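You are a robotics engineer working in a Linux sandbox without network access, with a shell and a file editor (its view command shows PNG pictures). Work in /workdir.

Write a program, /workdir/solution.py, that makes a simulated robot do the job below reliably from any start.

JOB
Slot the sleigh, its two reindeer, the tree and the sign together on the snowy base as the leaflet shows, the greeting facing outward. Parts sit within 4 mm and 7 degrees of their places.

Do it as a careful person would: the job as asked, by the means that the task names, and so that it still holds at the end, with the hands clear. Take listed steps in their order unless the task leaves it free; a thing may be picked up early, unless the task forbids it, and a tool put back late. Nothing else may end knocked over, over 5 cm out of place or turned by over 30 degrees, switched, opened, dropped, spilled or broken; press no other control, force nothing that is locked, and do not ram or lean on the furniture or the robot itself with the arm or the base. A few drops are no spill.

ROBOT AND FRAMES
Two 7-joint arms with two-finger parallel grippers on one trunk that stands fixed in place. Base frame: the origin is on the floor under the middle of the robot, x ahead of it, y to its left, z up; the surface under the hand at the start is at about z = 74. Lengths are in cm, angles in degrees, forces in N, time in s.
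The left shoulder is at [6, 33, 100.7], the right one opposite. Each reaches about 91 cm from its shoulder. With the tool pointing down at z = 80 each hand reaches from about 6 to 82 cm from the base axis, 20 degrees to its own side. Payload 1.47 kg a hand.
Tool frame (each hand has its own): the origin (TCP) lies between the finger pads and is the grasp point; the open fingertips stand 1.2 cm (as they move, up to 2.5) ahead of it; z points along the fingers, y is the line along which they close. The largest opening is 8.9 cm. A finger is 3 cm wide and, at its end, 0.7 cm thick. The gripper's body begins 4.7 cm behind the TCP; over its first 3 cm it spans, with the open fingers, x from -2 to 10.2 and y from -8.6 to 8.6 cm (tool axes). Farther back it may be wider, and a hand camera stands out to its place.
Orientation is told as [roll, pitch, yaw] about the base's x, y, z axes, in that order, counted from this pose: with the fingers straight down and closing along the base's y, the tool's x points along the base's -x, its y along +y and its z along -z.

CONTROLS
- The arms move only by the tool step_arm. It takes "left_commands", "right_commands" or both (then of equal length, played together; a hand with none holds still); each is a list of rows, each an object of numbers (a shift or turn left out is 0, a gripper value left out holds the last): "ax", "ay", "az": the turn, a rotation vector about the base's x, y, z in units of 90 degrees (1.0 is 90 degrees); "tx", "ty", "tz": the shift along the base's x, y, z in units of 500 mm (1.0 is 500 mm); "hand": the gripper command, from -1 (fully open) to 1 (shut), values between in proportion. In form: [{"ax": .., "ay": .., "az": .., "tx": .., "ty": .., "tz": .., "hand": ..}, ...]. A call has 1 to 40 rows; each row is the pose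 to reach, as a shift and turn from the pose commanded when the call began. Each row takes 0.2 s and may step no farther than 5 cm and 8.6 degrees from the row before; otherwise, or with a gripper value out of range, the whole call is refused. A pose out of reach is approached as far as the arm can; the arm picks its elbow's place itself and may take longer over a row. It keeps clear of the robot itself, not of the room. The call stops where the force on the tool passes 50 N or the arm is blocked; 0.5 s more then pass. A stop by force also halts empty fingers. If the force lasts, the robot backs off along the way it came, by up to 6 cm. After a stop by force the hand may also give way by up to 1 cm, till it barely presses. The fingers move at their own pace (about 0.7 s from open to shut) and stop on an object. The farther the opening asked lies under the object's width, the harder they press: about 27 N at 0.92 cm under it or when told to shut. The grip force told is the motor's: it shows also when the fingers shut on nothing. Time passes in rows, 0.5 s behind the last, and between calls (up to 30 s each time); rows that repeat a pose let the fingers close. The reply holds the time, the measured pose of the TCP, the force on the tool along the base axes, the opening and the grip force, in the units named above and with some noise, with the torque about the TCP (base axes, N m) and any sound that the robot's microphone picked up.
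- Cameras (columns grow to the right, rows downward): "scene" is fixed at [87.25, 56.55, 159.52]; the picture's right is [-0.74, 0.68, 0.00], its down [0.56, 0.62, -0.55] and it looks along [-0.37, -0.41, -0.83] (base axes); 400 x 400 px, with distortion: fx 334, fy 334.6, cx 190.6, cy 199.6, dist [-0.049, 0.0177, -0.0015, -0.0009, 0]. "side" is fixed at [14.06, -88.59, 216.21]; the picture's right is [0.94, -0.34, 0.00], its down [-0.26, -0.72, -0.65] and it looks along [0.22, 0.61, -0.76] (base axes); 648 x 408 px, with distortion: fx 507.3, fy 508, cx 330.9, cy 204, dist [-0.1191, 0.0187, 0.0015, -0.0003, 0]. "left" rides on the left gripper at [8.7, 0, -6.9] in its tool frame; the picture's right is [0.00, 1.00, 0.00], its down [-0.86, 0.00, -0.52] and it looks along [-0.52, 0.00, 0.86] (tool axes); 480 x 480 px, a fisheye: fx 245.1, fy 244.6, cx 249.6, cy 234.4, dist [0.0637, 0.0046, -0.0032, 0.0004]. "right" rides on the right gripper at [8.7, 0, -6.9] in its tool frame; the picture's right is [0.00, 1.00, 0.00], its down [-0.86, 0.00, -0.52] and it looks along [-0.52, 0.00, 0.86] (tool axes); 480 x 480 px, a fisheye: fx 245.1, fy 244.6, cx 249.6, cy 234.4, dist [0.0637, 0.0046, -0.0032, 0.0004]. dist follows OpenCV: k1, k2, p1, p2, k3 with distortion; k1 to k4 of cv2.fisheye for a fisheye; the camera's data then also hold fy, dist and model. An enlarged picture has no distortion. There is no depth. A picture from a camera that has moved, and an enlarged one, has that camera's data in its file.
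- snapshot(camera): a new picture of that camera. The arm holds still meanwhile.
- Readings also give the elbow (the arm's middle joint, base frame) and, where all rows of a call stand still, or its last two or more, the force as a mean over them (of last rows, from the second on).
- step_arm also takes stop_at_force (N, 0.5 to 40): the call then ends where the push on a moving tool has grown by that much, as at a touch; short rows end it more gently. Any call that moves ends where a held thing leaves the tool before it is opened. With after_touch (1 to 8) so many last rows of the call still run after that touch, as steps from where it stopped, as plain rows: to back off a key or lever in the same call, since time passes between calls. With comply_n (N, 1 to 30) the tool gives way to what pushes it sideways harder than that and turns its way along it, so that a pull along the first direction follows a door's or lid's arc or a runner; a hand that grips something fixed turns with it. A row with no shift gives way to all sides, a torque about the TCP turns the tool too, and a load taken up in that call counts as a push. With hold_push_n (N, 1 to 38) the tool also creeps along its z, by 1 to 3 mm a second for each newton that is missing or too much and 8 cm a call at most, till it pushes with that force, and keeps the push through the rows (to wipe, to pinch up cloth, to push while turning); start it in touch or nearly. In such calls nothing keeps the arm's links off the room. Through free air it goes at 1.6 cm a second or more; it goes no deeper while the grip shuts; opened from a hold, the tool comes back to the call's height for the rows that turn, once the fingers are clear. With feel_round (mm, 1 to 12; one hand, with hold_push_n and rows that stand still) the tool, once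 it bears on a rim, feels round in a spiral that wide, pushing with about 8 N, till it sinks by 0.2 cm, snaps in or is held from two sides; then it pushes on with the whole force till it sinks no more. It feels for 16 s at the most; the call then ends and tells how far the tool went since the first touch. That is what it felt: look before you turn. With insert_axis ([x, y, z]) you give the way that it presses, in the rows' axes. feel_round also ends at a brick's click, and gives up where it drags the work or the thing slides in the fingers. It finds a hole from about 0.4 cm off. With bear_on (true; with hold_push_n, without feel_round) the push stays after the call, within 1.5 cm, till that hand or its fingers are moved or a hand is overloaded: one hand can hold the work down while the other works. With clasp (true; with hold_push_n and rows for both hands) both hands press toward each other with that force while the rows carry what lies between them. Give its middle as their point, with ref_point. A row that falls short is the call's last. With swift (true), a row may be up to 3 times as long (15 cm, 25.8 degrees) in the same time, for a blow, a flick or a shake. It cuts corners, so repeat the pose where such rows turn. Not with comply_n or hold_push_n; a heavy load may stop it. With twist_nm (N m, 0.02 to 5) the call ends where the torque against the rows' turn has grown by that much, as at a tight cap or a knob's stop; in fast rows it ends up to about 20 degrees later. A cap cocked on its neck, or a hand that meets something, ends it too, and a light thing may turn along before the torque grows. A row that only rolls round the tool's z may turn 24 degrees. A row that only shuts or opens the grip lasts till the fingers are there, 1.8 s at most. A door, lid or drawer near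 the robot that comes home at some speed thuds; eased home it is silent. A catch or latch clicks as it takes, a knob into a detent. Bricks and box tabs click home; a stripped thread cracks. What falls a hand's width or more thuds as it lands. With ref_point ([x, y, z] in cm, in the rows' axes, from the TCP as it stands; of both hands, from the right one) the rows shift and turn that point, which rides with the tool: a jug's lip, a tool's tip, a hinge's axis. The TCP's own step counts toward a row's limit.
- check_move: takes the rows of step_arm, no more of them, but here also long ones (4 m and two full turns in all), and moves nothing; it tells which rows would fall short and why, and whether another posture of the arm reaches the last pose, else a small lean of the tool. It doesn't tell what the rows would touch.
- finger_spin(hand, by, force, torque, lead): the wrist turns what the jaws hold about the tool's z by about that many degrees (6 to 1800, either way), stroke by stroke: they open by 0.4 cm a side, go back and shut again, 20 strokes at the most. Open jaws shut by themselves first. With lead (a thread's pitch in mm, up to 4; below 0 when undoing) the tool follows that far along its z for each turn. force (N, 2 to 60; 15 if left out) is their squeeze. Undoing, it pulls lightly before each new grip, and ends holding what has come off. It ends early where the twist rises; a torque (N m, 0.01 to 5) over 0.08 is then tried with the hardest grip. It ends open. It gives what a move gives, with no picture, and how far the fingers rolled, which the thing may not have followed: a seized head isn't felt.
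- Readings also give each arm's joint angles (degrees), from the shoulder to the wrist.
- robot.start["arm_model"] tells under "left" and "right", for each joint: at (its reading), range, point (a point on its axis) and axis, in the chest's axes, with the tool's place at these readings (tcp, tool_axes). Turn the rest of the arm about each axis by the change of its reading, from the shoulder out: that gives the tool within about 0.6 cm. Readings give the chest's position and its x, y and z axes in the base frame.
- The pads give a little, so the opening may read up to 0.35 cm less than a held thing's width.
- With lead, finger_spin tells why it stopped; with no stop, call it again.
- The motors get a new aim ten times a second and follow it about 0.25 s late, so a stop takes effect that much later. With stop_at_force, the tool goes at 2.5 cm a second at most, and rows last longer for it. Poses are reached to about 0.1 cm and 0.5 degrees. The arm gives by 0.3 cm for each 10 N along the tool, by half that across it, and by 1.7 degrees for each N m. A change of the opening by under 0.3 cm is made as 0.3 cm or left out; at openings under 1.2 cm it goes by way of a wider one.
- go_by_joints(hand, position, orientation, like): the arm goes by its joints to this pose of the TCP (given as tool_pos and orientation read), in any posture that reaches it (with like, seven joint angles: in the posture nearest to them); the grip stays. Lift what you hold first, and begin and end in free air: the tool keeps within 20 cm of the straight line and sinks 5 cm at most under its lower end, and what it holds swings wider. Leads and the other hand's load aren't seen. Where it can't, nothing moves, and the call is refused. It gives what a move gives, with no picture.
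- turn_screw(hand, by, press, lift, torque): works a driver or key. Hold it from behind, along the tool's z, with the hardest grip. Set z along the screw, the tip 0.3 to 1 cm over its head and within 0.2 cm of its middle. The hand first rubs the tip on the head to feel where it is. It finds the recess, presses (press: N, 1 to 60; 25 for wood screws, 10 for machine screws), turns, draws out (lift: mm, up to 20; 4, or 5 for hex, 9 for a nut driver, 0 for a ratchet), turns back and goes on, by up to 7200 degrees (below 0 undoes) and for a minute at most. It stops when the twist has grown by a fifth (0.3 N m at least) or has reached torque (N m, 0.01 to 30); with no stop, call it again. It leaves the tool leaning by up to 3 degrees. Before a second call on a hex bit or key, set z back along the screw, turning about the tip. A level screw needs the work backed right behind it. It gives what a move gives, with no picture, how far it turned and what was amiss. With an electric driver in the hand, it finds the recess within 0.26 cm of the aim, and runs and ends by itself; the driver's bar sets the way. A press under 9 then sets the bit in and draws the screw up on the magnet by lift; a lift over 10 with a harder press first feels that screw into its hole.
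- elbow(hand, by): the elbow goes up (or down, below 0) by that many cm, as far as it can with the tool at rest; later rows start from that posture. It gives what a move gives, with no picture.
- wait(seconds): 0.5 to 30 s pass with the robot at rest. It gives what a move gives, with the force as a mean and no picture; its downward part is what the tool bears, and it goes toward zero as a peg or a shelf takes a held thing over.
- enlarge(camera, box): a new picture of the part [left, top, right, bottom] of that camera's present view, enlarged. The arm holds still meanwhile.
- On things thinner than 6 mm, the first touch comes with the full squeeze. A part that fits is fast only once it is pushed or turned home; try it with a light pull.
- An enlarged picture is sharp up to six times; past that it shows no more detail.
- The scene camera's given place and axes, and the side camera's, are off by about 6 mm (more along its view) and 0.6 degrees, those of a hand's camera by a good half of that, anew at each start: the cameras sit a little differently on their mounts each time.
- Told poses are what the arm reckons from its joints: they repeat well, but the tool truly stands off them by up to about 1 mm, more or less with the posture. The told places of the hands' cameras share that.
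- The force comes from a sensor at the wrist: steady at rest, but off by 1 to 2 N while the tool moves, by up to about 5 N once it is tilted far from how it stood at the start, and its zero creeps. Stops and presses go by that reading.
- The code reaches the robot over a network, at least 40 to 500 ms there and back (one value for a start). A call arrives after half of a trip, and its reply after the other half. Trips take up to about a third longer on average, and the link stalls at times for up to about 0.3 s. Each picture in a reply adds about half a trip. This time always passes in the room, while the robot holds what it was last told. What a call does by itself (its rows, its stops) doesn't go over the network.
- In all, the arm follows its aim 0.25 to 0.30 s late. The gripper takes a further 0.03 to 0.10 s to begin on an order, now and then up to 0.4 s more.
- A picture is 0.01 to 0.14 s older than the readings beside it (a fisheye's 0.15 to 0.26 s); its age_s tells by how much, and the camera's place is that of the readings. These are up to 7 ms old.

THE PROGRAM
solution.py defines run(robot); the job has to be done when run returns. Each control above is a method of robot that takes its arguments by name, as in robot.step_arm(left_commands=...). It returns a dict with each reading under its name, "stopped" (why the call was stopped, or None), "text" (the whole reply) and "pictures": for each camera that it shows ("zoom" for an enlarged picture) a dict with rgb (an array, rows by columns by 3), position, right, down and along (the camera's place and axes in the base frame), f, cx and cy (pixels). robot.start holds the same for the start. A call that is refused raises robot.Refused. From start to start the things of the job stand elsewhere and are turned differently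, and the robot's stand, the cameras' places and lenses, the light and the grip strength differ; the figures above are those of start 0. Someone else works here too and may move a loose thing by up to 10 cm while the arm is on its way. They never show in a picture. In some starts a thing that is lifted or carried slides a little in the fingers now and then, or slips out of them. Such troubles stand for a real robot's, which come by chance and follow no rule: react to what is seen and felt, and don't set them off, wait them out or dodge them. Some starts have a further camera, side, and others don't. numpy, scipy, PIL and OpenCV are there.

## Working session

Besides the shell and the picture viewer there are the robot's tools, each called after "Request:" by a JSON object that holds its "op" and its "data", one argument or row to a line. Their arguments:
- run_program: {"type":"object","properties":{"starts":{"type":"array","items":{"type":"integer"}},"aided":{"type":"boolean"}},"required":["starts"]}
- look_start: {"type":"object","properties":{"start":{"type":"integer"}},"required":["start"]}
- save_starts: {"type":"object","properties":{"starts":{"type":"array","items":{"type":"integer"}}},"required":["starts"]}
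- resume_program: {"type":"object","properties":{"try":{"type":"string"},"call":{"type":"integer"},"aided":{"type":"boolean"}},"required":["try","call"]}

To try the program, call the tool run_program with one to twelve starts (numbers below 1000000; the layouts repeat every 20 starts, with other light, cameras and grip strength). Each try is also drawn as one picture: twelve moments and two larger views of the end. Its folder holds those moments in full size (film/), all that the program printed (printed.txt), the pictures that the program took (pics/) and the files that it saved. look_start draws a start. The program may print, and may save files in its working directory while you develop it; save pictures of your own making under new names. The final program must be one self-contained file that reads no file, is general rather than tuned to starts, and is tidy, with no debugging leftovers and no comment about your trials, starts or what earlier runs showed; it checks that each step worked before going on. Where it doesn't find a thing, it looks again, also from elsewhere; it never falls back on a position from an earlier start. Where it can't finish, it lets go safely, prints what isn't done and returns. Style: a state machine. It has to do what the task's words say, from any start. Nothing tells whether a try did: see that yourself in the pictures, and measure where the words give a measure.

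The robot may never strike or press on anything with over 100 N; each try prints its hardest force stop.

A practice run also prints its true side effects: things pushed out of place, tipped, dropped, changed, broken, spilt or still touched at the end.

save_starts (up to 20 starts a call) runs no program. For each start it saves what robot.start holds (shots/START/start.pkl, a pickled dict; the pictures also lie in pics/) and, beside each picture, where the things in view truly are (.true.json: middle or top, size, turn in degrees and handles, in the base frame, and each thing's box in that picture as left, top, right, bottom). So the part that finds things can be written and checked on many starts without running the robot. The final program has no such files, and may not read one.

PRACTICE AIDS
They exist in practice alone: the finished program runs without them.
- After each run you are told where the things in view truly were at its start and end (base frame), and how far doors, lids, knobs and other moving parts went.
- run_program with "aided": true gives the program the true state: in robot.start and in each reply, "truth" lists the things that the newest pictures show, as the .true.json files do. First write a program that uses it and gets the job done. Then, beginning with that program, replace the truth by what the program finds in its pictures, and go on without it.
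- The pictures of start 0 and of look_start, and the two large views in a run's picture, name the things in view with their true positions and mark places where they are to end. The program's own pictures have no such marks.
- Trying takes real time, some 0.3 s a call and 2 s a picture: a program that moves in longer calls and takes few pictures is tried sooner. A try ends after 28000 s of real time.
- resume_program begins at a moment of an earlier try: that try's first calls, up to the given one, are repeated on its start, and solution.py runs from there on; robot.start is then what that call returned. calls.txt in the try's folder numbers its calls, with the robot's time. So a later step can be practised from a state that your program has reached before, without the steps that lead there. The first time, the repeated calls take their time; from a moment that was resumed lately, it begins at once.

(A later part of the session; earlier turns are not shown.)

```bash
cd /workdir; ls; wc -l src/* dev/*; cat src/a_model.py
```

```text
dev
pics
runs
shots
solution.py
src
start0
tmp
  312 src/a_model.py
  341 src/b_vision.py
  232 src/c_arm.py
  151 src/d_plan.py
   24 dev/ba0.py
   56 dev/ba1.py
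   18 dev/ba2.py
   30 dev/ba3.py
   32 dev/base0.py
   91 dev/base1.py
    9 dev/chk1.py
   21 dev/kin0.py
   30 dev/lib.py
   20 dev/look1.py
    9 dev/o2.py
    7 dev/o3.py
   25 dev/outl.py
   19 dev/reach1.py
   17 dev/stitch.py
   11 dev/t1.py
   47 dev/t2.py
   15 dev/t3.py
   10 dev/t4.py
   29 dev/t5.py
   33 dev/vis0.py
   12 dev/wallo.py
 1601 total
"""Slots the laser-cut sleigh scene together on its snowy base.

Lengths are in cm, angles in degrees and forces in N. A pose is a 4 x 4 matrix.
"""
import copy
import functools
import itertools

import cv2
import numpy as np
from scipy.optimize import least_squares
from scipy.spatial.transform import Rotation

# ------------------------------------------------------------------ poses


def pose(position=(0, 0, 0), turn=(0, 0, 0)):
    """The pose with this position and this rotation vector."""
    T = np.eye(4)
    T[:3, :3] = cv2.Rodrigues(np.radians(np.array(turn, float)))[0]
    T[:3, 3] = position
    return T


def flat(x, y, z=0, yaw=0):
    return pose((x, y, z), (0, 0, yaw))


def twist(six):
    return pose(six[:3], six[3:])


def inv(T):
    out = np.eye(4)
    out[:3, :3] = T[:3, :3].T
    out[:3, 3] = -T[:3, :3].T @ T[:3, 3]
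    return out


def apply(T, points):
    return np.asarray(points, float) @ T[:3, :3].T + T[:3, 3]


def turn_of(T):
    return Rotation.from_matrix(T[:3, :3]).as_rotvec(degrees=True)


def yaw_of(T):
    return float(np.degrees(np.arctan2(T[1, 0], T[0, 0])))


def wrap(angle):
    return (angle + 180) % 360 - 180


def unit(v):
    return v / np.maximum(np.linalg.norm(v, axis=-1, keepdims=True), 1e-9)


def raised(T, dz):
    return flat(0, 0, dz) @ T


def at_height(T, z):
    return raised(T, z - T[2, 3])


DOWN = pose(turn=(0, 180, 0))
UPRIGHT = pose(turn=(90, 0, 0))

# ------------------------------------------------------------------ shapes

COLOURS = {
    'table': (.68, .68, .68), 'snow': (.90, .89, .88), 'burnt': (.12, .11, .10),
    'brown': (.45, .27, .11), 'green': (.14, .32, .13), 'yellow': (.50, .38, .06),
    'tan': (.62, .50, .36), 'amber': (.50, .27, .09), 'rack': (.35, .36, .37),
    'rail': (.45, .48, .50), 'shade': (.13, .15, .16), 'pad': (.10, .10, .10),
    'unknown': (0, 0, 0),
}
SHADE = {name: k for k, name in enumerate(COLOURS)}
GRAIN = 0.02


def loop(text):
    return np.array([point.split(',') for point in text.split()], float)


def mirrored(text):
    """A symmetric outline from its right half, which starts and ends on the axis."""
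    half = loop(text)
    return np.vstack([half, half[-2:0:-1] * [-1, 1]])


def oblong(x, y, length, width):
    return np.array([[-1, -1], [1, -1], [1, 1], [-1, 1]]) * [length / 2, width / 2] + [x, y]


class Solid:
    """An outline with holes, drawn out from lo to hi along the third axis of its frame."""

    def __init__(self, loops, lo, hi, face, side, frame=np.eye(4), spacing=0.15):
        self.loops, self.frame = loops, frame
        self.face, self.side = SHADE[face], SHADE[side]
        self.lo, self.hi = np.r_[loops[0].min(0), lo], np.r_[loops[0].max(0), hi]
        self.mask = None
        if len(loops) > 1 or len(loops[0]) > 4:
            columns, rows = np.ceil((self.hi - self.lo)[:2] / GRAIN).astype(int) + 1
            self.mask = np.zeros((rows, columns), np.uint8)
            cv2.fillPoly(self.mask, [np.rint((c - self.lo[:2]) / GRAIN).astype(np.int32) for c in loops], 1)
        points, tangents = [], []
        for corners in loops:
            for a, b in zip(corners, np.roll(corners, -1, 0)):
                length = np.linalg.norm(b - a)
                count = max(1, round(length / (spacing if length < 10 else .4)))
                points += [a + (b - a) * (k + .5) / count for k in range(count)]
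                tangents += [(b - a) / length] * count
        self.rim = apply(frame, np.vstack([np.c_[points, np.full(len(points), z)] for z in (lo, hi)]))
        self.tangents = np.tile(np.c_[tangents, np.zeros(len(points))] @ frame[:3, :3].T, (2, 1))

    def covers(self, xy):
        cell = np.rint((xy - self.lo[:2]) / GRAIN).astype(int)
        rows, columns = self.mask.shape
        within = (cell >= 0).all(-1) & (cell < [columns, rows]).all(-1)
        return within & (self.mask[cell[..., 1].clip(0, rows - 1), cell[..., 0].clip(0, columns - 1)] > 0)


def block(xs, ys, zs, face, side=None):
    outline = oblong(np.mean(xs), np.mean(ys), abs(xs[1] - xs[0]), abs(ys[1] - ys[0]))
    return Solid([outline], min(zs), max(zs), face, side or face, spacing=0.4)


class Body:
    """A rigid thing. Its pose is kept relative to its parent, so it moves along with that."""

    def __init__(self, name, solids, traced=None):
        self.name, self.solids = name, solids
        self.parent, self.local = None, None
        traced = solids[:traced]
        self.rim = np.vstack([solid.rim for solid in traced])
        self.tangents = np.vstack([solid.tangents for solid in traced])

    @property
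    def pose(self):
        return self.local if self.parent is None else self.parent.pose @ self.local

    def attach(self, parent, local=None):
        world = self.pose if local is None else None
        self.parent = parent
        self.local = local if local is not None else (world if parent is None else inv(parent.pose) @ world)


# ------------------------------------------------------------------ the kit

PLY = 0.3
TABLE_Z = 74.0
BASE_SIZE = (38.0, 14.0, 1.6)
RACK_SIZE = (19.94, 25.94, 1.3)
RAIL_LENGTH, RAIL_HEIGHT, RAIL_GAP, RAIL_SPAN = 19.45, 0.8, 0.16, 0.76
SLOTS = ([oblong(x, y, 1.85, .325) for x in (-6.7, 1.3) for y in (-2.5, 2.5)]
         + [oblong(-15.2, 1.4, 1.85, .325), oblong(-2.2, -5.7, 4.45, .325)]
         + [oblong(x, y, .325, 3.05) for x, y in ((10.7, -3), (13.9, -3), (12.1, 3.2), (15.3, 3.2))])
RACK_ROWS = {'left': (-11, -6.6, -2.2, 2.2, 6.6, 11), 'right': (-2.2, 2.2, 6.6, 11)}

OUTLINES = {
    'wall': [
        loop('-8.24,9.6 -8.23,9.05 -7.96,8.61 -7.7,8.43 -7.03,8.25 -6.48,5.87 -5.97,4.55 -5.42,3.82 -4.45,3.14 '
             '-4.82,2.59 -5.24,2.13 -6.21,1.53 -6.72,1.51 -6.91,1.79 -7.15,1.89 -7.56,1.77 -7.75,1.4 -7.66,1.08 '
             '-7.35,.9 -4.9,.9 -4.9,.2 -4.75,0 -3.25,0 -3.1,.2 -3.1,.9 3.1,.9 3.1,.2 3.25,0 4.75,0 4.9,.2 4.9,.9 '
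             '6.62,.9 7.99,1.12 8.66,1.41 9.25,1.94 9.57,2.86 9.47,3.53 9.13,3.98 8.59,4.21 8.13,4.21 7.7,3.95 '
             '7.36,3.25 7.55,2.87 7.98,2.86 8.17,3.1 8.33,3.63 8.67,3.54 8.9,3.24 8.94,2.88 8.76,2.38 8.48,2.07 '
             '7.9,1.75 7.22,1.59 6.36,1.56 5.62,2.22 5.03,3.05 5.6,3.45 6.13,3.94 6.65,4.96 7.02,6.15 7.12,6.79 '
             '6.96,7.22 6.56,7.55 6.14,7.6 5.36,7.34 5.23,6.98 5.23,5.52 4.91,5.52 4.91,6.91 4.78,7.18 4.33,6.93 '
             '3.52,6.21 3.09,6.05 2.58,6 2.44,5.78 2.44,4.02 2.12,4.02 2.12,5.78 1.98,6 -1.42,6 -1.56,5.78 '
             '-1.56,4.02 -1.88,4.02 -1.88,5.78 -2.02,6 -2.5,6.06 -3.16,6.43 -3.89,7.78 -4.15,8.1 -4.44,8.27 '
             '-4.56,8.09 -4.56,6.31 -4.88,6.31 -4.88,8.06 -5,8.28 -5,8.49 -5.45,8.82 -6.17,9.92 -6.7,10.25 '
             '-7.32,10.29 -7.9,10.05'),
        loop('-2.98,2.98 -2.76,2.19 -3.82,1.52 -5.16,1.52 -4.45,2.24 -3.89,2.98'),
        loop('-.39,2.51 -.39,2.16 -.69,1.53 -2.89,1.53 -1.88,2.45 -1.35,2.8 -.75,2.8'),
        loop('.97,2.51 1.33,2.8 1.93,2.8 2.46,2.45 3.46,1.53 1.27,1.53 .97,2.16'),
        loop('3.57,2.98 4.44,2.98 5.02,2.2 5.56,1.53 4.34,1.53 3.34,2.19'),
        loop('-.24,3 .82,3 .54,2.44 .76,1.53 -.2,1.53 .04,2.44'),
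        loop('-7.03,9.5 -6.35,9.01 -5.98,8.3 -5.74,7.14 -5.73,5.87 -6.07,7.55 -6.56,8.87'),
        loop('.3,5.32 .51,4.9 .98,4.84 .65,4.52 .72,4.03 .3,4.24 -.13,4.03 -.06,4.52 -.39,4.84 .08,4.9')],
    'bearer': [
        mirrored('0,0 2.2,0 2.34,.22 2.34,1 2.66,1 2.66,.22 2.8,0 3.3,0 3.3,1.9 .7,1.9 .7,2.13 .53,2.3 0,2.3')],
    'seat': [oblong(0, 0, 5.6, 4.6), oblong(-2, 0, .35, 1.45), oblong(2, 0, .35, 1.45)],
    'backrest': [
        mirrored('0,0 2.2,0 2.34,.22 2.34,1.8 2.66,1.8 2.66,.22 2.8,0 3.3,0 3.3,3.8 3,4.17 2.65,4.48 2.25,4.66 '
                 '1.4,4.77 .92,4.93 .54,5.16 0,5.6'),
        mirrored('0,2.9 .45,2.63 .33,3.14 .73,3.49 .2,3.53 0,4.02')],
    'dashboard': [
        mirrored('0,0 2.2,0 2.34,.22 2.34,1.8 2.66,1.8 2.66,.22 2.8,0 3.3,0 3.3,3.1 2.5,3.5 1.6,3.8 .8,3.92 0,3.95'),
        mirrored('0,2.18 .3,2.3 .42,2.6 .3,2.9 0,3.02')],
    'leg': [
        mirrored('0,0 1.35,0 1.5,.22 1.5,.97 1.43,1.5 1.4,2.3 1.53,3.75 1.52,4.37 1.4,5 1.28,5.28 1.05,5.56 '
                 '.65,5.7 .32,5.7 .16,5.48 .16,4.7 0,4.7'),
        mirrored('0,1 .78,1 .58,2.7 0,3.35')],
    'body': [
        loop('4.6,4.26 4.4,4.44 3.49,4.79 3,5.19 2.68,5.19 2.56,5 2.56,4.42 2.24,4.42 2.24,5 2.1,5.2 1.8,5.2 '
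             '1.64,4.96 1.48,4.48 1.48,4.18 1.59,3.89 1.16,3.02 .69,2.43 -3.12,2.43 -3.46,2.36 -4,2.79 -4.22,3.22 '
             '-4.44,3.27 -4.64,2.64 -4.44,2.14 -3.87,1.64 -3.85,.63 -3.67,.3 -3.43,.12 -2.87,.02 -2.74,.24 -2.74,1 '
             '-2.42,1 -2.42,.23 -2.26,0 .34,0 .5,.24 .5,1 .82,1 .82,.24 .98,0 1.55,0 1.91,.21 2.13,.55 2.18,.95 '
             '2.17,1.69 2.61,2.67 2.84,3.38 4.29,3.59 4.6,3.85')],
    'antlers': [
        mirrored('0,.8 .16,.8 .16,.23 .28,0 .83,0 .85,.87 1.6,1.03 1.71,1.2 1.57,1.43 .9,1.45 1.38,1.88 1.9,2.51 '
                 '2.35,2.57 2.6,2.71 2.9,3.23 2.85,3.48 2.63,3.5 2.37,3.08 2.13,2.96 2.31,3.74 2.25,4.45 2.08,4.52 '
                 '1.93,4.4 1.8,3.52 1.36,2.76 1.21,3.38 .94,3.83 .77,4.01 .56,3.95 .52,3.76 .8,3.12 .9,2.33 '
                 '.14,1.74 0,1.74')],
    'short tree': [
        mirrored('0,0 .75,0 .9,.2 .9,1.8 3.3,1.8 1.8,4.1 2.68,4.1 1.3,6.5 1.97,6.5 .9,8.5 .3,8.5 .17,8.28 '
                 '.17,4.7 0,4.7')],
    'tall tree': [
        mirrored('0,3.8 .17,3.8 .17,.22 .3,0 .88,0 .88,.9 3.3,.9 1.8,3.2 2.68,3.2 1.3,5.6 1.97,5.6 .8,7.8 1.2,7.8 '
                 '.53,10 .28,10 .17,9.8 .17,9.3 0,9.3')],
    'star': [mirrored('0,1.42 .16,1.42 .16,.85 .29,.65 .3,.47 1.18,0 .97,1.34 1.9,2.28 .6,2.47 0,3.62')],
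    'sign': [mirrored('0,0 2.05,0 2.2,.2 2.2,.9 4.1,.9 4.38,1.02 4.5,1.3 4.5,2.5 4.38,2.8 4.1,2.9 0,2.9')],
}
FINISH = {'antlers': ('tan', 'amber'), 'sign': ('tan', 'amber'), 'star': ('yellow', 'burnt'),
          'short tree': ('green', 'burnt'), 'tall tree': ('green', 'burnt')}
ONE_WAY = ('wall', 'body', 'sign')

# In the leaflet's order: kind, rack, place in the rack, place on the base, and how far it slides in.
LEAFLET = [
    ('wall', 'left', flat(-.5, 6.6), flat(-2.7, 2.5, -.9), .9),
    ('wall', 'left', flat(-.5, 11), flat(-2.7, -2.5, -.9), .9),
    ('bearer', 'left', flat(-5, -11), flat(-4.42, 0, 2.12, 90), 3.0),
    ('bearer', 'left', flat(5, -11), flat(-.42, 0, 2.12, 90), 3.0),
    ('seat', 'right', flat(0, -9.3, .95), flat(-2.42, 0, 4.17), 1.2),
    ('backrest', 'left', flat(-5, -2.2), flat(-7.42, 0, 3.61, 90), 4.0),
    ('dashboard', 'left', flat(5, -2.2), flat(2.37, 0, 2.82, 90), 3.7),
    ('leg', 'right', flat(-7, -2.2), flat(10.7, -3, -.9, 90), .9),
    ('leg', 'right', flat(0, -2.2), flat(13.9, -3, -.9, 90), .9),
    ('leg', 'right', flat(7, -2.2), flat(12.1, 3.2, -.9, 90), .9),
    ('leg', 'right', flat(7, 2.2), flat(15.3, 3.2, -.9, 90), .9),
    ('body', 'right', flat(-3.65, 6.6), flat(13.26, -3, 2.8), 2.0),
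    ('body', 'right', flat(3.85, 11), flat(14.66, 3.2, 2.8), 2.0),
    ('antlers', 'right', flat(-3, 2.2), flat(15.66, -3, 6.42, 90), 1.6),
    ('antlers', 'right', flat(-6, 11), flat(17.06, 3.2, 6.42, 90), 1.6),
    ('short tree', 'left', flat(-5, 2.2), flat(-15.2, 1.4, -.9), .9),
    ('tall tree', 'left', flat(5, 2.2), flat(-15.2, 1.4, 0, 90), 7.6),
    ('star', 'left', flat(6.8, -6.6), flat(-15.2, 1.4, 7.88), 2.1),
    ('sign', 'left', flat(-4, -6.6), flat(-2.2, -5.7, -.9), .9),
]


class Part(Body):
    """A plywood part. Its x runs along it and its z upward; all but the seat stand on edge."""

    def __init__(self, kind, rack, home, goal, travel):
        face, side = FINISH.get(kind, ('brown', 'burnt'))
        frame = np.eye(4) if kind == 'seat' else UPRIGHT
        super().__init__(kind, [Solid(OUTLINES[kind], -PLY / 2, PLY / 2, face, side, frame)])
        self.rack, self.home, self.goal, self.travel = rack, home, goal, travel
        self.attach(rack, home)

    def corners(self):
        """The part as a body whose rim runs across its thickness, as it is seen edge on."""
        solid, twin = self.solids[0], copy.copy(self)
        points = [np.r_[corner, depth] for corner in solid.loops[0] for depth in (-.07, 0, .07)]
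        twin.rim, twin.tangents = apply(solid.frame, points), np.tile(solid.frame[:3, 2], (len(points), 1))
        return twin


def make_base():
    length, width, height = BASE_SIZE
    top = Solid([oblong(0, 0, length, width)] + SLOTS, -.9, 0, 'snow', 'burnt')
    base = Body('base', [top, block((-length / 2, length / 2), (-width / 2, width / 2), (-height, -.9), 'burnt')], 1)
    upper = base.rim[:, 2] == 0
    base.rim, base.tangents, base.size = base.rim[upper], base.tangents[upper], BASE_SIZE
    return base


def make_rack(side):
    length, width, height = RACK_SIZE
    solids = [block((-length / 2, length / 2), (-width / 2, width / 2), (-height, 0), 'rack', 'shade')]
    along = (-RAIL_LENGTH / 2, RAIL_LENGTH / 2)
    for row, sign in itertools.product(RACK_ROWS[side], (-1, 1)):
        solids.append(block(along, (row + sign * RAIL_GAP, row + sign * RAIL_SPAN), (0, RAIL_HEIGHT), 'rail', 'shade'))
    rack = Body(side + ' rack', solids)
    rack.size, rack.side = RACK_SIZE, side
    return rack


# ------------------------------------------------------------------ the hand

CAMERA_MOUNT = np.array([[0, -.8559, -.5171, 8.68], [1, 0, 0, 0], [0, -.5171, .8559, -6.99], [0, 0, 0, 1]])
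PAD_WIDTH, PAD_THICKNESS, PAD_LENGTH = 3.1, 0.72, 3.9


def tip_lead(width):
    """How far the fingertips stand ahead of the TCP at this opening."""
    return np.sqrt(32.5 - (width / 2 - .75) ** 2) - 3.15


def hand_boxes(width):
    """The gripper as boxes (x range, y range, z range) in the tool frame; the pads come first."""
    tip, half = tip_lead(width), width / 2
    boxes = [((-PAD_WIDTH / 2, PAD_WIDTH / 2), (half, half + PAD_THICKNESS), (tip - PAD_LENGTH, tip)),
             ((-.85, .85), (half + .7, half + 1.35), (tip - PAD_LENGTH, tip - .8)),
             ((-1.35, 1.35), (min(half, 1) + .2, half + 1.8), (-4.7, tip - PAD_LENGTH)),
             ((-1, 1), (half + 1.8, half + 3.2), (-4.7, tip - 4.8)),
             ((-.7, .7), (half + 3.2, min(half + 5, 8.6)), (-8, tip - 5.8))]
    boxes = [(xs, (sign * ys[0], sign * ys[1]), zs) for xs, ys, zs in boxes for sign in (-1, 1)]
    return boxes + [((-2.2, 2.9), (-5.2, 5.2), (-8, -4.7)), ((-5, 3.6), (-5.2, 5.2), (-22, -8)),
                    ((7.4, 11), (-1.4, 1.4), (-10.2, -6.6))]


@functools.lru_cache(maxsize=None)
def hand_solids(width):
    return [block(*box, 'pad' if k < 2 else 'unknown') for k, box in enumerate(hand_boxes(width)[:-1])]
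```

```bash
cd /workdir; cat src/b_vision.py
```

```text
# ------------------------------------------------------------------ pictures

FEATURES = np.array([[1 / 3, 1 / 3, 1 / 3], [1.6, -1.6, 0], [0, 1.6, -1.6]], np.float32)
PALETTE = np.array(list(COLOURS.values())) @ FEATURES.T


class Lens:
    """Maps between rays in a camera's frame and pixels, for a pinhole or a fisheye."""

    def __init__(self, picture):
        self.focal = np.array([picture['f'], picture.get('fy', picture['f'])])
        self.centre = np.array([picture['cx'], picture['cy']])
        self.angles = None
        if picture.get('model') == 'fisheye':
            self.angles = np.linspace(0, 1.6, 400)
            self.radii = self.angles * np.polyval(list(picture['dist'])[::-1] + [1], self.angles ** 2)

    def pixels(self, q):
        if self.angles is None:
            return self.centre + self.focal * q[..., :2] / np.maximum(q[..., 2:], .1)
        angle = np.arctan2(np.hypot(q[..., 0], q[..., 1]), q[..., 2])
        return self.centre + self.focal * unit(q[..., :2]) * np.interp(angle, self.angles, self.radii)[..., None]

    def rays(self, pixels):
        plane = (pixels - self.centre) / self.focal
        if self.angles is None:
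            return unit(np.c_[plane, np.ones(len(plane))])
        angle = np.interp(np.linalg.norm(plane, axis=1), self.radii, self.angles)
        return np.c_[unit(plane) * np.sin(angle)[:, None], np.cos(angle)]


class View:
    """A picture of a hand's camera, as white-balanced brightness and two colour differences."""

    def __init__(self, picture, arm, tool, hands):
        self.arm, self.hands, self.lens = arm, hands, Lens(picture)
        left, _, right = np.linalg.svd(np.c_[picture['right'], picture['down'], picture['along']])
        self.told = np.eye(4)
        self.told[:3, :3] = left @ right
        self.told[:3, 3] = tool[:3, 3] + left @ right @ CAMERA_MOUNT[:3, :3].T @ CAMERA_MOUNT[:3, 3]
        rgb = cv2.GaussianBlur(picture['rgb'].astype(np.float32) / 255, (0, 0), .8)
        some = rgb[::4, ::4].reshape(-1, 3)
        grey = some[(np.ptp(some, axis=1) < .25 * some.max(1)) & (some.min(1) > .15) & (some.max(1) < .97)]
        if len(grey) > 300:
            tint = np.median(grey / grey.mean(1, keepdims=True), 0)
            rgb = rgb / tint
        gain = .7 / np.clip(np.percentile(some.mean(1), 85), .4, 1)
        self.image = (gain * rgb) @ FEATURES.T

    @property
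    def camera(self):
        return self.told @ self.arm.mount_error

    def pixels(self, points):
        return self.lens.pixels(apply(inv(self.camera), points))

    def contains(self, pixels, margin=5):
        size = np.array(self.image.shape[1::-1])
        inside = ((pixels > margin) & (pixels < size - 1 - margin)).all(-1)
        if self.lens.angles is not None:
            inside &= np.linalg.norm(pixels - size / 2, axis=-1) < .56 * size[0]
        return inside

    def sample(self, pixels):
        grid = pixels.astype(np.float32)
        return cv2.remap(self.image, grid[..., 0], grid[..., 1], cv2.INTER_LINEAR, borderMode=cv2.BORDER_REPLICATE)

    def cast(self, pixels, bodies):
        """What each pixel ought to show: its distance, its shade and the index of its body."""
        camera = self.camera
        rays = camera[:3, :3] @ self.lens.rays(pixels).T
        depth = np.full(len(pixels), 1e3)
        shade, owner = np.zeros(len(pixels), int), np.full(len(pixels), -1)
        for k, body in enumerate(bodies):
            for solid in body.solids:
                M = inv(body.pose @ solid.frame)
                origin, ways = apply(M, camera[:3, 3]), M[:3, :3] @ rays + 1e-12
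                a, b = (solid.lo - origin)[:, None] / ways, (solid.hi - origin)[:, None] / ways
                near = np.minimum(a, b)
                enter, leave = near.max(0), np.maximum(a, b).min(0)
                hit = np.flatnonzero((enter < leave) & (enter > 0) & (enter < depth))
                where, on_face = enter[hit], near[2, hit] == enter[hit]
                if solid.mask is not None and len(hit):
                    steps = np.linspace(where + 1e-4, leave[hit] - 1e-4, 16).T
                    inside = solid.covers(origin[:2] + steps[..., None] * ways.T[hit, None, :2])
                    first = inside.argmax(1)
                    where = steps[np.arange(len(hit)), first]
                    keep = inside.any(1) & (where < depth[hit])
                    hit, where, on_face = hit[keep], where[keep], (on_face & (first == 0))[keep]
                depth[hit], owner[hit] = where, k
                shade[hit] = np.where(on_face, solid.face, solid.side)
        return depth, shade, owner


class Edges:
    """The rim points of some bodies that a view ought to show, and the colour step at each."""

    def __init__(self, view, targets, scene):
        self.view, self.targets = view, targets
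        shapes = [body.solids for body in targets]
        bodies = list(targets) + [body for body in scene + view.hands if not any(body.solids is s for s in shapes)]
        self.owner = np.concatenate([np.full(len(body.rim), k) for k, body in enumerate(targets)])
        self.local = np.vstack([body.rim for body in targets])
        points = self.points()
        tangents = np.vstack([body.tangents @ body.pose[:3, :3].T for body in targets])
        self.pixels = view.pixels(points)
        along = view.pixels(points + .01 * tangents) - self.pixels
        self.normals = unit(along)[:, ::-1] * [1, -1]
        distance = np.linalg.norm(points - view.camera[:3, 3], axis=1)
        end_on = np.linalg.norm(along, axis=1) * distance < .002 * view.lens.focal[0]
        ahead = view.contains(self.pixels) & ~end_on & (apply(inv(view.camera), points)[:, 2] > 1)
        ahead = np.flatnonzero(ahead)[::1 + ahead.sum() // 2500]
        self.keep(ahead)
        distance = distance[ahead]
        probes = self.pixels + np.array([-2.5, -.8, .8, 2.5])[:, None, None] * self.normals
        depth, shade, owner = (a.reshape(4, -1) for a in view.cast(probes.reshape(-1, 2), bodies))
        gap = depth[1:3] - distance
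        own = ((owner[1:3] == self.owner) & (abs(gap) < .8)).any(0) & (gap.max(0) > -.12) & (gap.min(0) > -.8)
        colour = PALETTE[shade]
        sharp, wide = colour[2] - colour[1], (colour[2] + colour[3] - colour[0] - colour[1]) / 2
        self.steps = unit(wide)
        self.keep(own & (shade != SHADE['unknown']).all(0) & (np.linalg.norm(wide, axis=1) > .15)
                  & ((unit(sharp) * self.steps).sum(1) > .6))

    def __len__(self):
        return len(self.owner)

    def keep(self, chosen):
        for name in ('owner', 'local', 'pixels', 'normals', 'steps'):
            if hasattr(self, name):
                setattr(self, name, getattr(self, name)[chosen])

    def points(self):
        poses = np.array([body.pose for body in self.targets])[self.owner]
        return np.einsum('nij,nj->ni', poses[:, :3, :3], self.local) + poses[:, :3, 3]

    def shifts(self):
        """How far, in pixels, each point now lies across its edge from where it was traced."""
        return ((self.view.pixels(self.points()) - self.pixels) * self.normals).sum(1)

    def responses(self, reach):
        """How well the picture shows each point's colour step, from -reach to reach pixels across."""
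        across = np.arange(-reach - 1, reach + 2)[None, :, None]
        line = self.view.sample(self.pixels[:, None] + across * self.normals[:, None])
        step = line[:, 2:] - line[:, :-2]
        along = np.einsum('nsk,nk->ns', step, self.steps)
        aside = np.sqrt(np.maximum((step ** 2).sum(2) - along ** 2, 0))
        return along - .25 * aside

    def measure(self, reach):
        """The offset of each point's edge in the picture, and whether there is one."""
        response = self.responses(reach + 1)
        before, mid, after = response[:, :-2], response[:, 1:-1], response[:, 2:]
        offsets = np.arange(-reach, reach + 1)
        merit = np.where((mid >= before) & (mid > after), mid, 0) / (1 + (offsets / reach) ** 2)
        rows, best = np.arange(len(self)), merit.argmax(1)
        a, b, c = before[rows, best], mid[rows, best], after[rows, best]
        found = merit[rows, best] > .018
        return offsets[best] + np.where(found, (a - c) / np.minimum(2 * (a - 2 * b + c), -1e-6), 0), found


class Match:
    """How a fit came out: its parameters, their uncertainty, and the share of edges that agree."""

    def __init__(self, x, spread, traces):
        self.x, self.spread, self.hits = x, spread, {}
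        for edges in traces:
            offset, found = edges.measure(3)
            for k, body in enumerate(edges.targets):
                good = (found & (abs(offset) < 1.5))[edges.owner == k]
                self.hits[body] = np.r_[self.hits.get(body, []), good]

    def count(self, *bodies):
        return int(sum(len(hits) for body, hits in self.hits.items() if body in bodies or not bodies))

    def share(self, *bodies):
        good = sum(hits.sum() for body, hits in self.hits.items() if body in bodies or not bodies)
        return good / max(self.count(*bodies), 1)


def trace(views, targets, scene):
    return [edges for edges in (Edges(view, targets, scene) for view in views) if len(edges)]


def shift_slopes(traces, place, x):
    """Pixels by which each traced point moves across its edge, per unit of each parameter."""
    slopes = []
    for nudge in np.eye(len(x)):
        place(x + .01 * nudge)
        slopes.append(np.concatenate([edges.shifts() for edges in traces]) * 100)
    place(x)
    return np.array(slopes).T


def vote(traces, place, x, spans):
    """The parameters, within these spans of x, at which the most edges agree with the pictures."""
    free = np.flatnonzero(spans)
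    slopes, spans = shift_slopes(traces, place, x).T[free], np.array(spans, float)[free]
    extent = np.percentile(abs(slopes), 90, axis=1) * spans
    pitch = max(2., (np.prod(2 * extent + 2) / 6000) ** (1 / len(free)))
    reach = int(min(extent.sum() + 2, 120))
    response = np.vstack([edges.responses(reach) for edges in traces]).clip(0)
    response = cv2.dilate(response / (response + .05), np.ones((1, 2 * int(pitch / 2) + 1)))
    some = np.arange(0, len(response), 1 + len(response) // 700)
    axes = [np.linspace(-span, span, 2 * int(np.ceil(size / pitch)) + 1) for span, size in zip(spans, extent)]
    grid = np.array(list(itertools.product(*axes)))
    columns = np.rint(grid @ slopes[:, some] + reach).astype(int).clip(0, 2 * reach)
    score = response[some, columns].mean(1) - .02 * ((grid / spans) ** 2).mean(1)
    best = x.copy()
    best[free] += grid[score.argmax()]
    return best, int(pitch) + 3


def fit(views, targets, scene, place, priors, spans=None, reach=4):
    """Moves the model by place(x) until the targets' edges lie on those of the views.

    priors are the parameters' expected sizes; spans, where given, are searched through first.
    """
    x, priors = np.zeros(len(priors)), np.array(priors, float)
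    spread = priors
    place(x)
    traces = trace(views, targets, scene)
    if traces and spans is not None:
        x, reach = vote(traces, place, x, spans)
        place(x)
        traces = trace(views, targets, scene)
    for window in (reach, 3, 2):
        if not traces:
            break
        offsets, found = (np.concatenate(a) for a in zip(*(edges.measure(window) for edges in traces)))
        slopes, offsets = shift_slopes(traces, place, x)[found], offsets[found]
        step, errors, noise = 0, np.zeros(len(offsets)), .25 * window
        for _ in range(8):
            weights = .25 / (noise ** 2 + errors ** 2)
            normal = slopes.T * weights @ slopes + np.diag(priors ** -2)
            step = np.linalg.solve(normal, slopes.T @ (weights * offsets) - x / priors ** 2)
            errors = slopes @ step - offsets
        x, spread = x + step, np.sqrt(np.diag(np.linalg.inv(normal)))
        place(x)
        traces = trace(views, targets, scene)
    return Match(x, spread, traces)


def slider(body, axes, about=(0, 0, 0)):
    """A place function for fit: shifts (0 to 2) and turns (3 to 5) the body in its own frame."""
    start, pivot = body.local.copy(), pose(about)

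    def place(x):
        six = np.zeros(6)
        six[list(axes)] = x
        body.local = start @ pivot @ twist(six) @ inv(pivot)
    return place


class TableMap:
    """The views put together as a map of one height, to search through for flat shapes."""

    CELL = 0.25

    def __init__(self, views, z, xs=(20, 90), ys=(-70, 75)):
        self.corner, self.z = np.array([xs[0], ys[0]]), z
        x, y = np.meshgrid(np.arange(*xs, self.CELL), np.arange(*ys, self.CELL))
        points = np.dstack([x, y, np.full(x.shape, z)])
        self.layers = []
        for view in views:
            pixels = view.pixels(points)
            coarse = pixels[::3, ::3]
            hidden = view.cast(coarse.reshape(-1, 2), view.hands)[2].reshape(coarse.shape[:2]) >= 0
            hidden = cv2.resize(hidden.astype(np.uint8), x.shape[::-1], interpolation=cv2.INTER_NEAREST)
            seen = cv2.erode((view.contains(pixels) & (hidden == 0)).astype(np.uint8), np.ones((9, 9)))
            weight = seen / np.linalg.norm(points - view.camera[:3, 3], axis=2) ** 6
            self.layers.append((view.sample(pixels), weight.astype(np.float32)))

    def blend(self, cue):
        total = sum(weight for _, weight in self.layers) + 1e-30
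        return sum(cue(image) * (weight / total) for image, weight in self.layers).astype(np.float32)

    def search(self, cues, stamps, yaws, count):
        """The best poses for a stamp; stamps(yaw) gives for each cue its points and their weights."""
        maps = [self.blend(cue) for cue in cues]
        scores = []
        for yaw in yaws:
            score = 0
            for layer, (points, weights) in zip(maps, stamps(yaw)):
                cells = np.rint(points[:, :2] / self.CELL).astype(int)
                half = abs(cells).max()
                kernel = np.zeros((2 * half + 1,) * 2, np.float32)
                np.add.at(kernel, (cells[:, 1] + half, cells[:, 0] + half), weights)
                score = score + cv2.filter2D(layer, -1, kernel, borderType=cv2.BORDER_CONSTANT)
            scores.append(score)
        scores, found = np.array(scores), []
        for _ in range(count):
            k, row, column = np.unravel_index(scores.argmax(), scores.shape)
            found.append(flat(*(self.corner + self.CELL * np.array([column, row])), self.z, yaws[k]))
            scores[abs(wrap(yaws - yaws[k])) < 20, max(row - 12, 0):row + 13, max(column - 12, 0):column + 13] = -1e9
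        return found


def slope_cue(axis):
    def cue(image):
        light = cv2.GaussianBlur(np.log(image[..., 0].clip(0) + .05), (0, 0), 1.3)
        slopes = np.gradient(light)[::-1]
        return slopes[axis] / (np.hypot(*slopes) + .02)
    return cue


def slot_cue(image):
    closed = cv2.morphologyEx(image[..., 0], cv2.MORPH_CLOSE, np.ones((5, 5)))
    dark = np.clip((closed - image[..., 0]) / (closed + .05) * 4 - .15, 0, 1)
    return cv2.GaussianBlur(cv2.dilate(dark, np.ones((3, 3))), (0, 0), 1)


def slab_candidates(table, body, count):
    """Likely poses of the base (light, with slots) or of a rack (dark)."""
    length, width, _ = body.size
    outline = Solid([oblong(0, 0, length, width)], 0, 1, 'rack', 'rack', spacing=.3)
    outward = outline.tangents[:, [1, 0, 2]] * [1, -1, 0]
    is_base = body.name == 'base'
    polarity = (-1 if is_base else 1) / len(outward)
    slots = np.vstack([np.linspace(s[0], s[2], 4) for s in SLOTS])
    plain = np.array(list(itertools.product(np.arange(-17.5, 18), np.arange(-5.5, 6))))
    marks = np.c_[np.vstack([slots, plain]), np.zeros(len(slots) + len(plain))]
    weights = np.r_[np.full(len(slots), 1 / len(slots)), np.full(len(plain), -1.5 / len(plain))]

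    def stamps(yaw):
        T = flat(0, 0, 0, yaw)
        rim, normals = apply(T, outline.rim), apply(T, outward) * polarity
        return [(rim, normals[:, 0]), (rim, normals[:, 1]), (apply(T, marks), weights)]

    cues = [slope_cue(0), slope_cue(1)] + [slot_cue] * is_base
    return table.search(cues, stamps, np.arange(-180, 180 if is_base else 0, 3.), count)


def table_edge(table):
    """The x of the table's near edge, where the floor's dark gives way to its light, or None."""
    light, seen = table.blend(lambda image: image[..., 0]), table.blend(lambda image: image[..., 0] * 0 + 1) > .5
    rises = np.where(seen[:, 4:] & seen[:, :-4], light[:, 4:] - light[:, :-4], 0)
    counts = (rises > .2).sum(0)
    return table.corner[0] + (counts.argmax() + 3) * table.CELL if counts.max() > 60 else None
```

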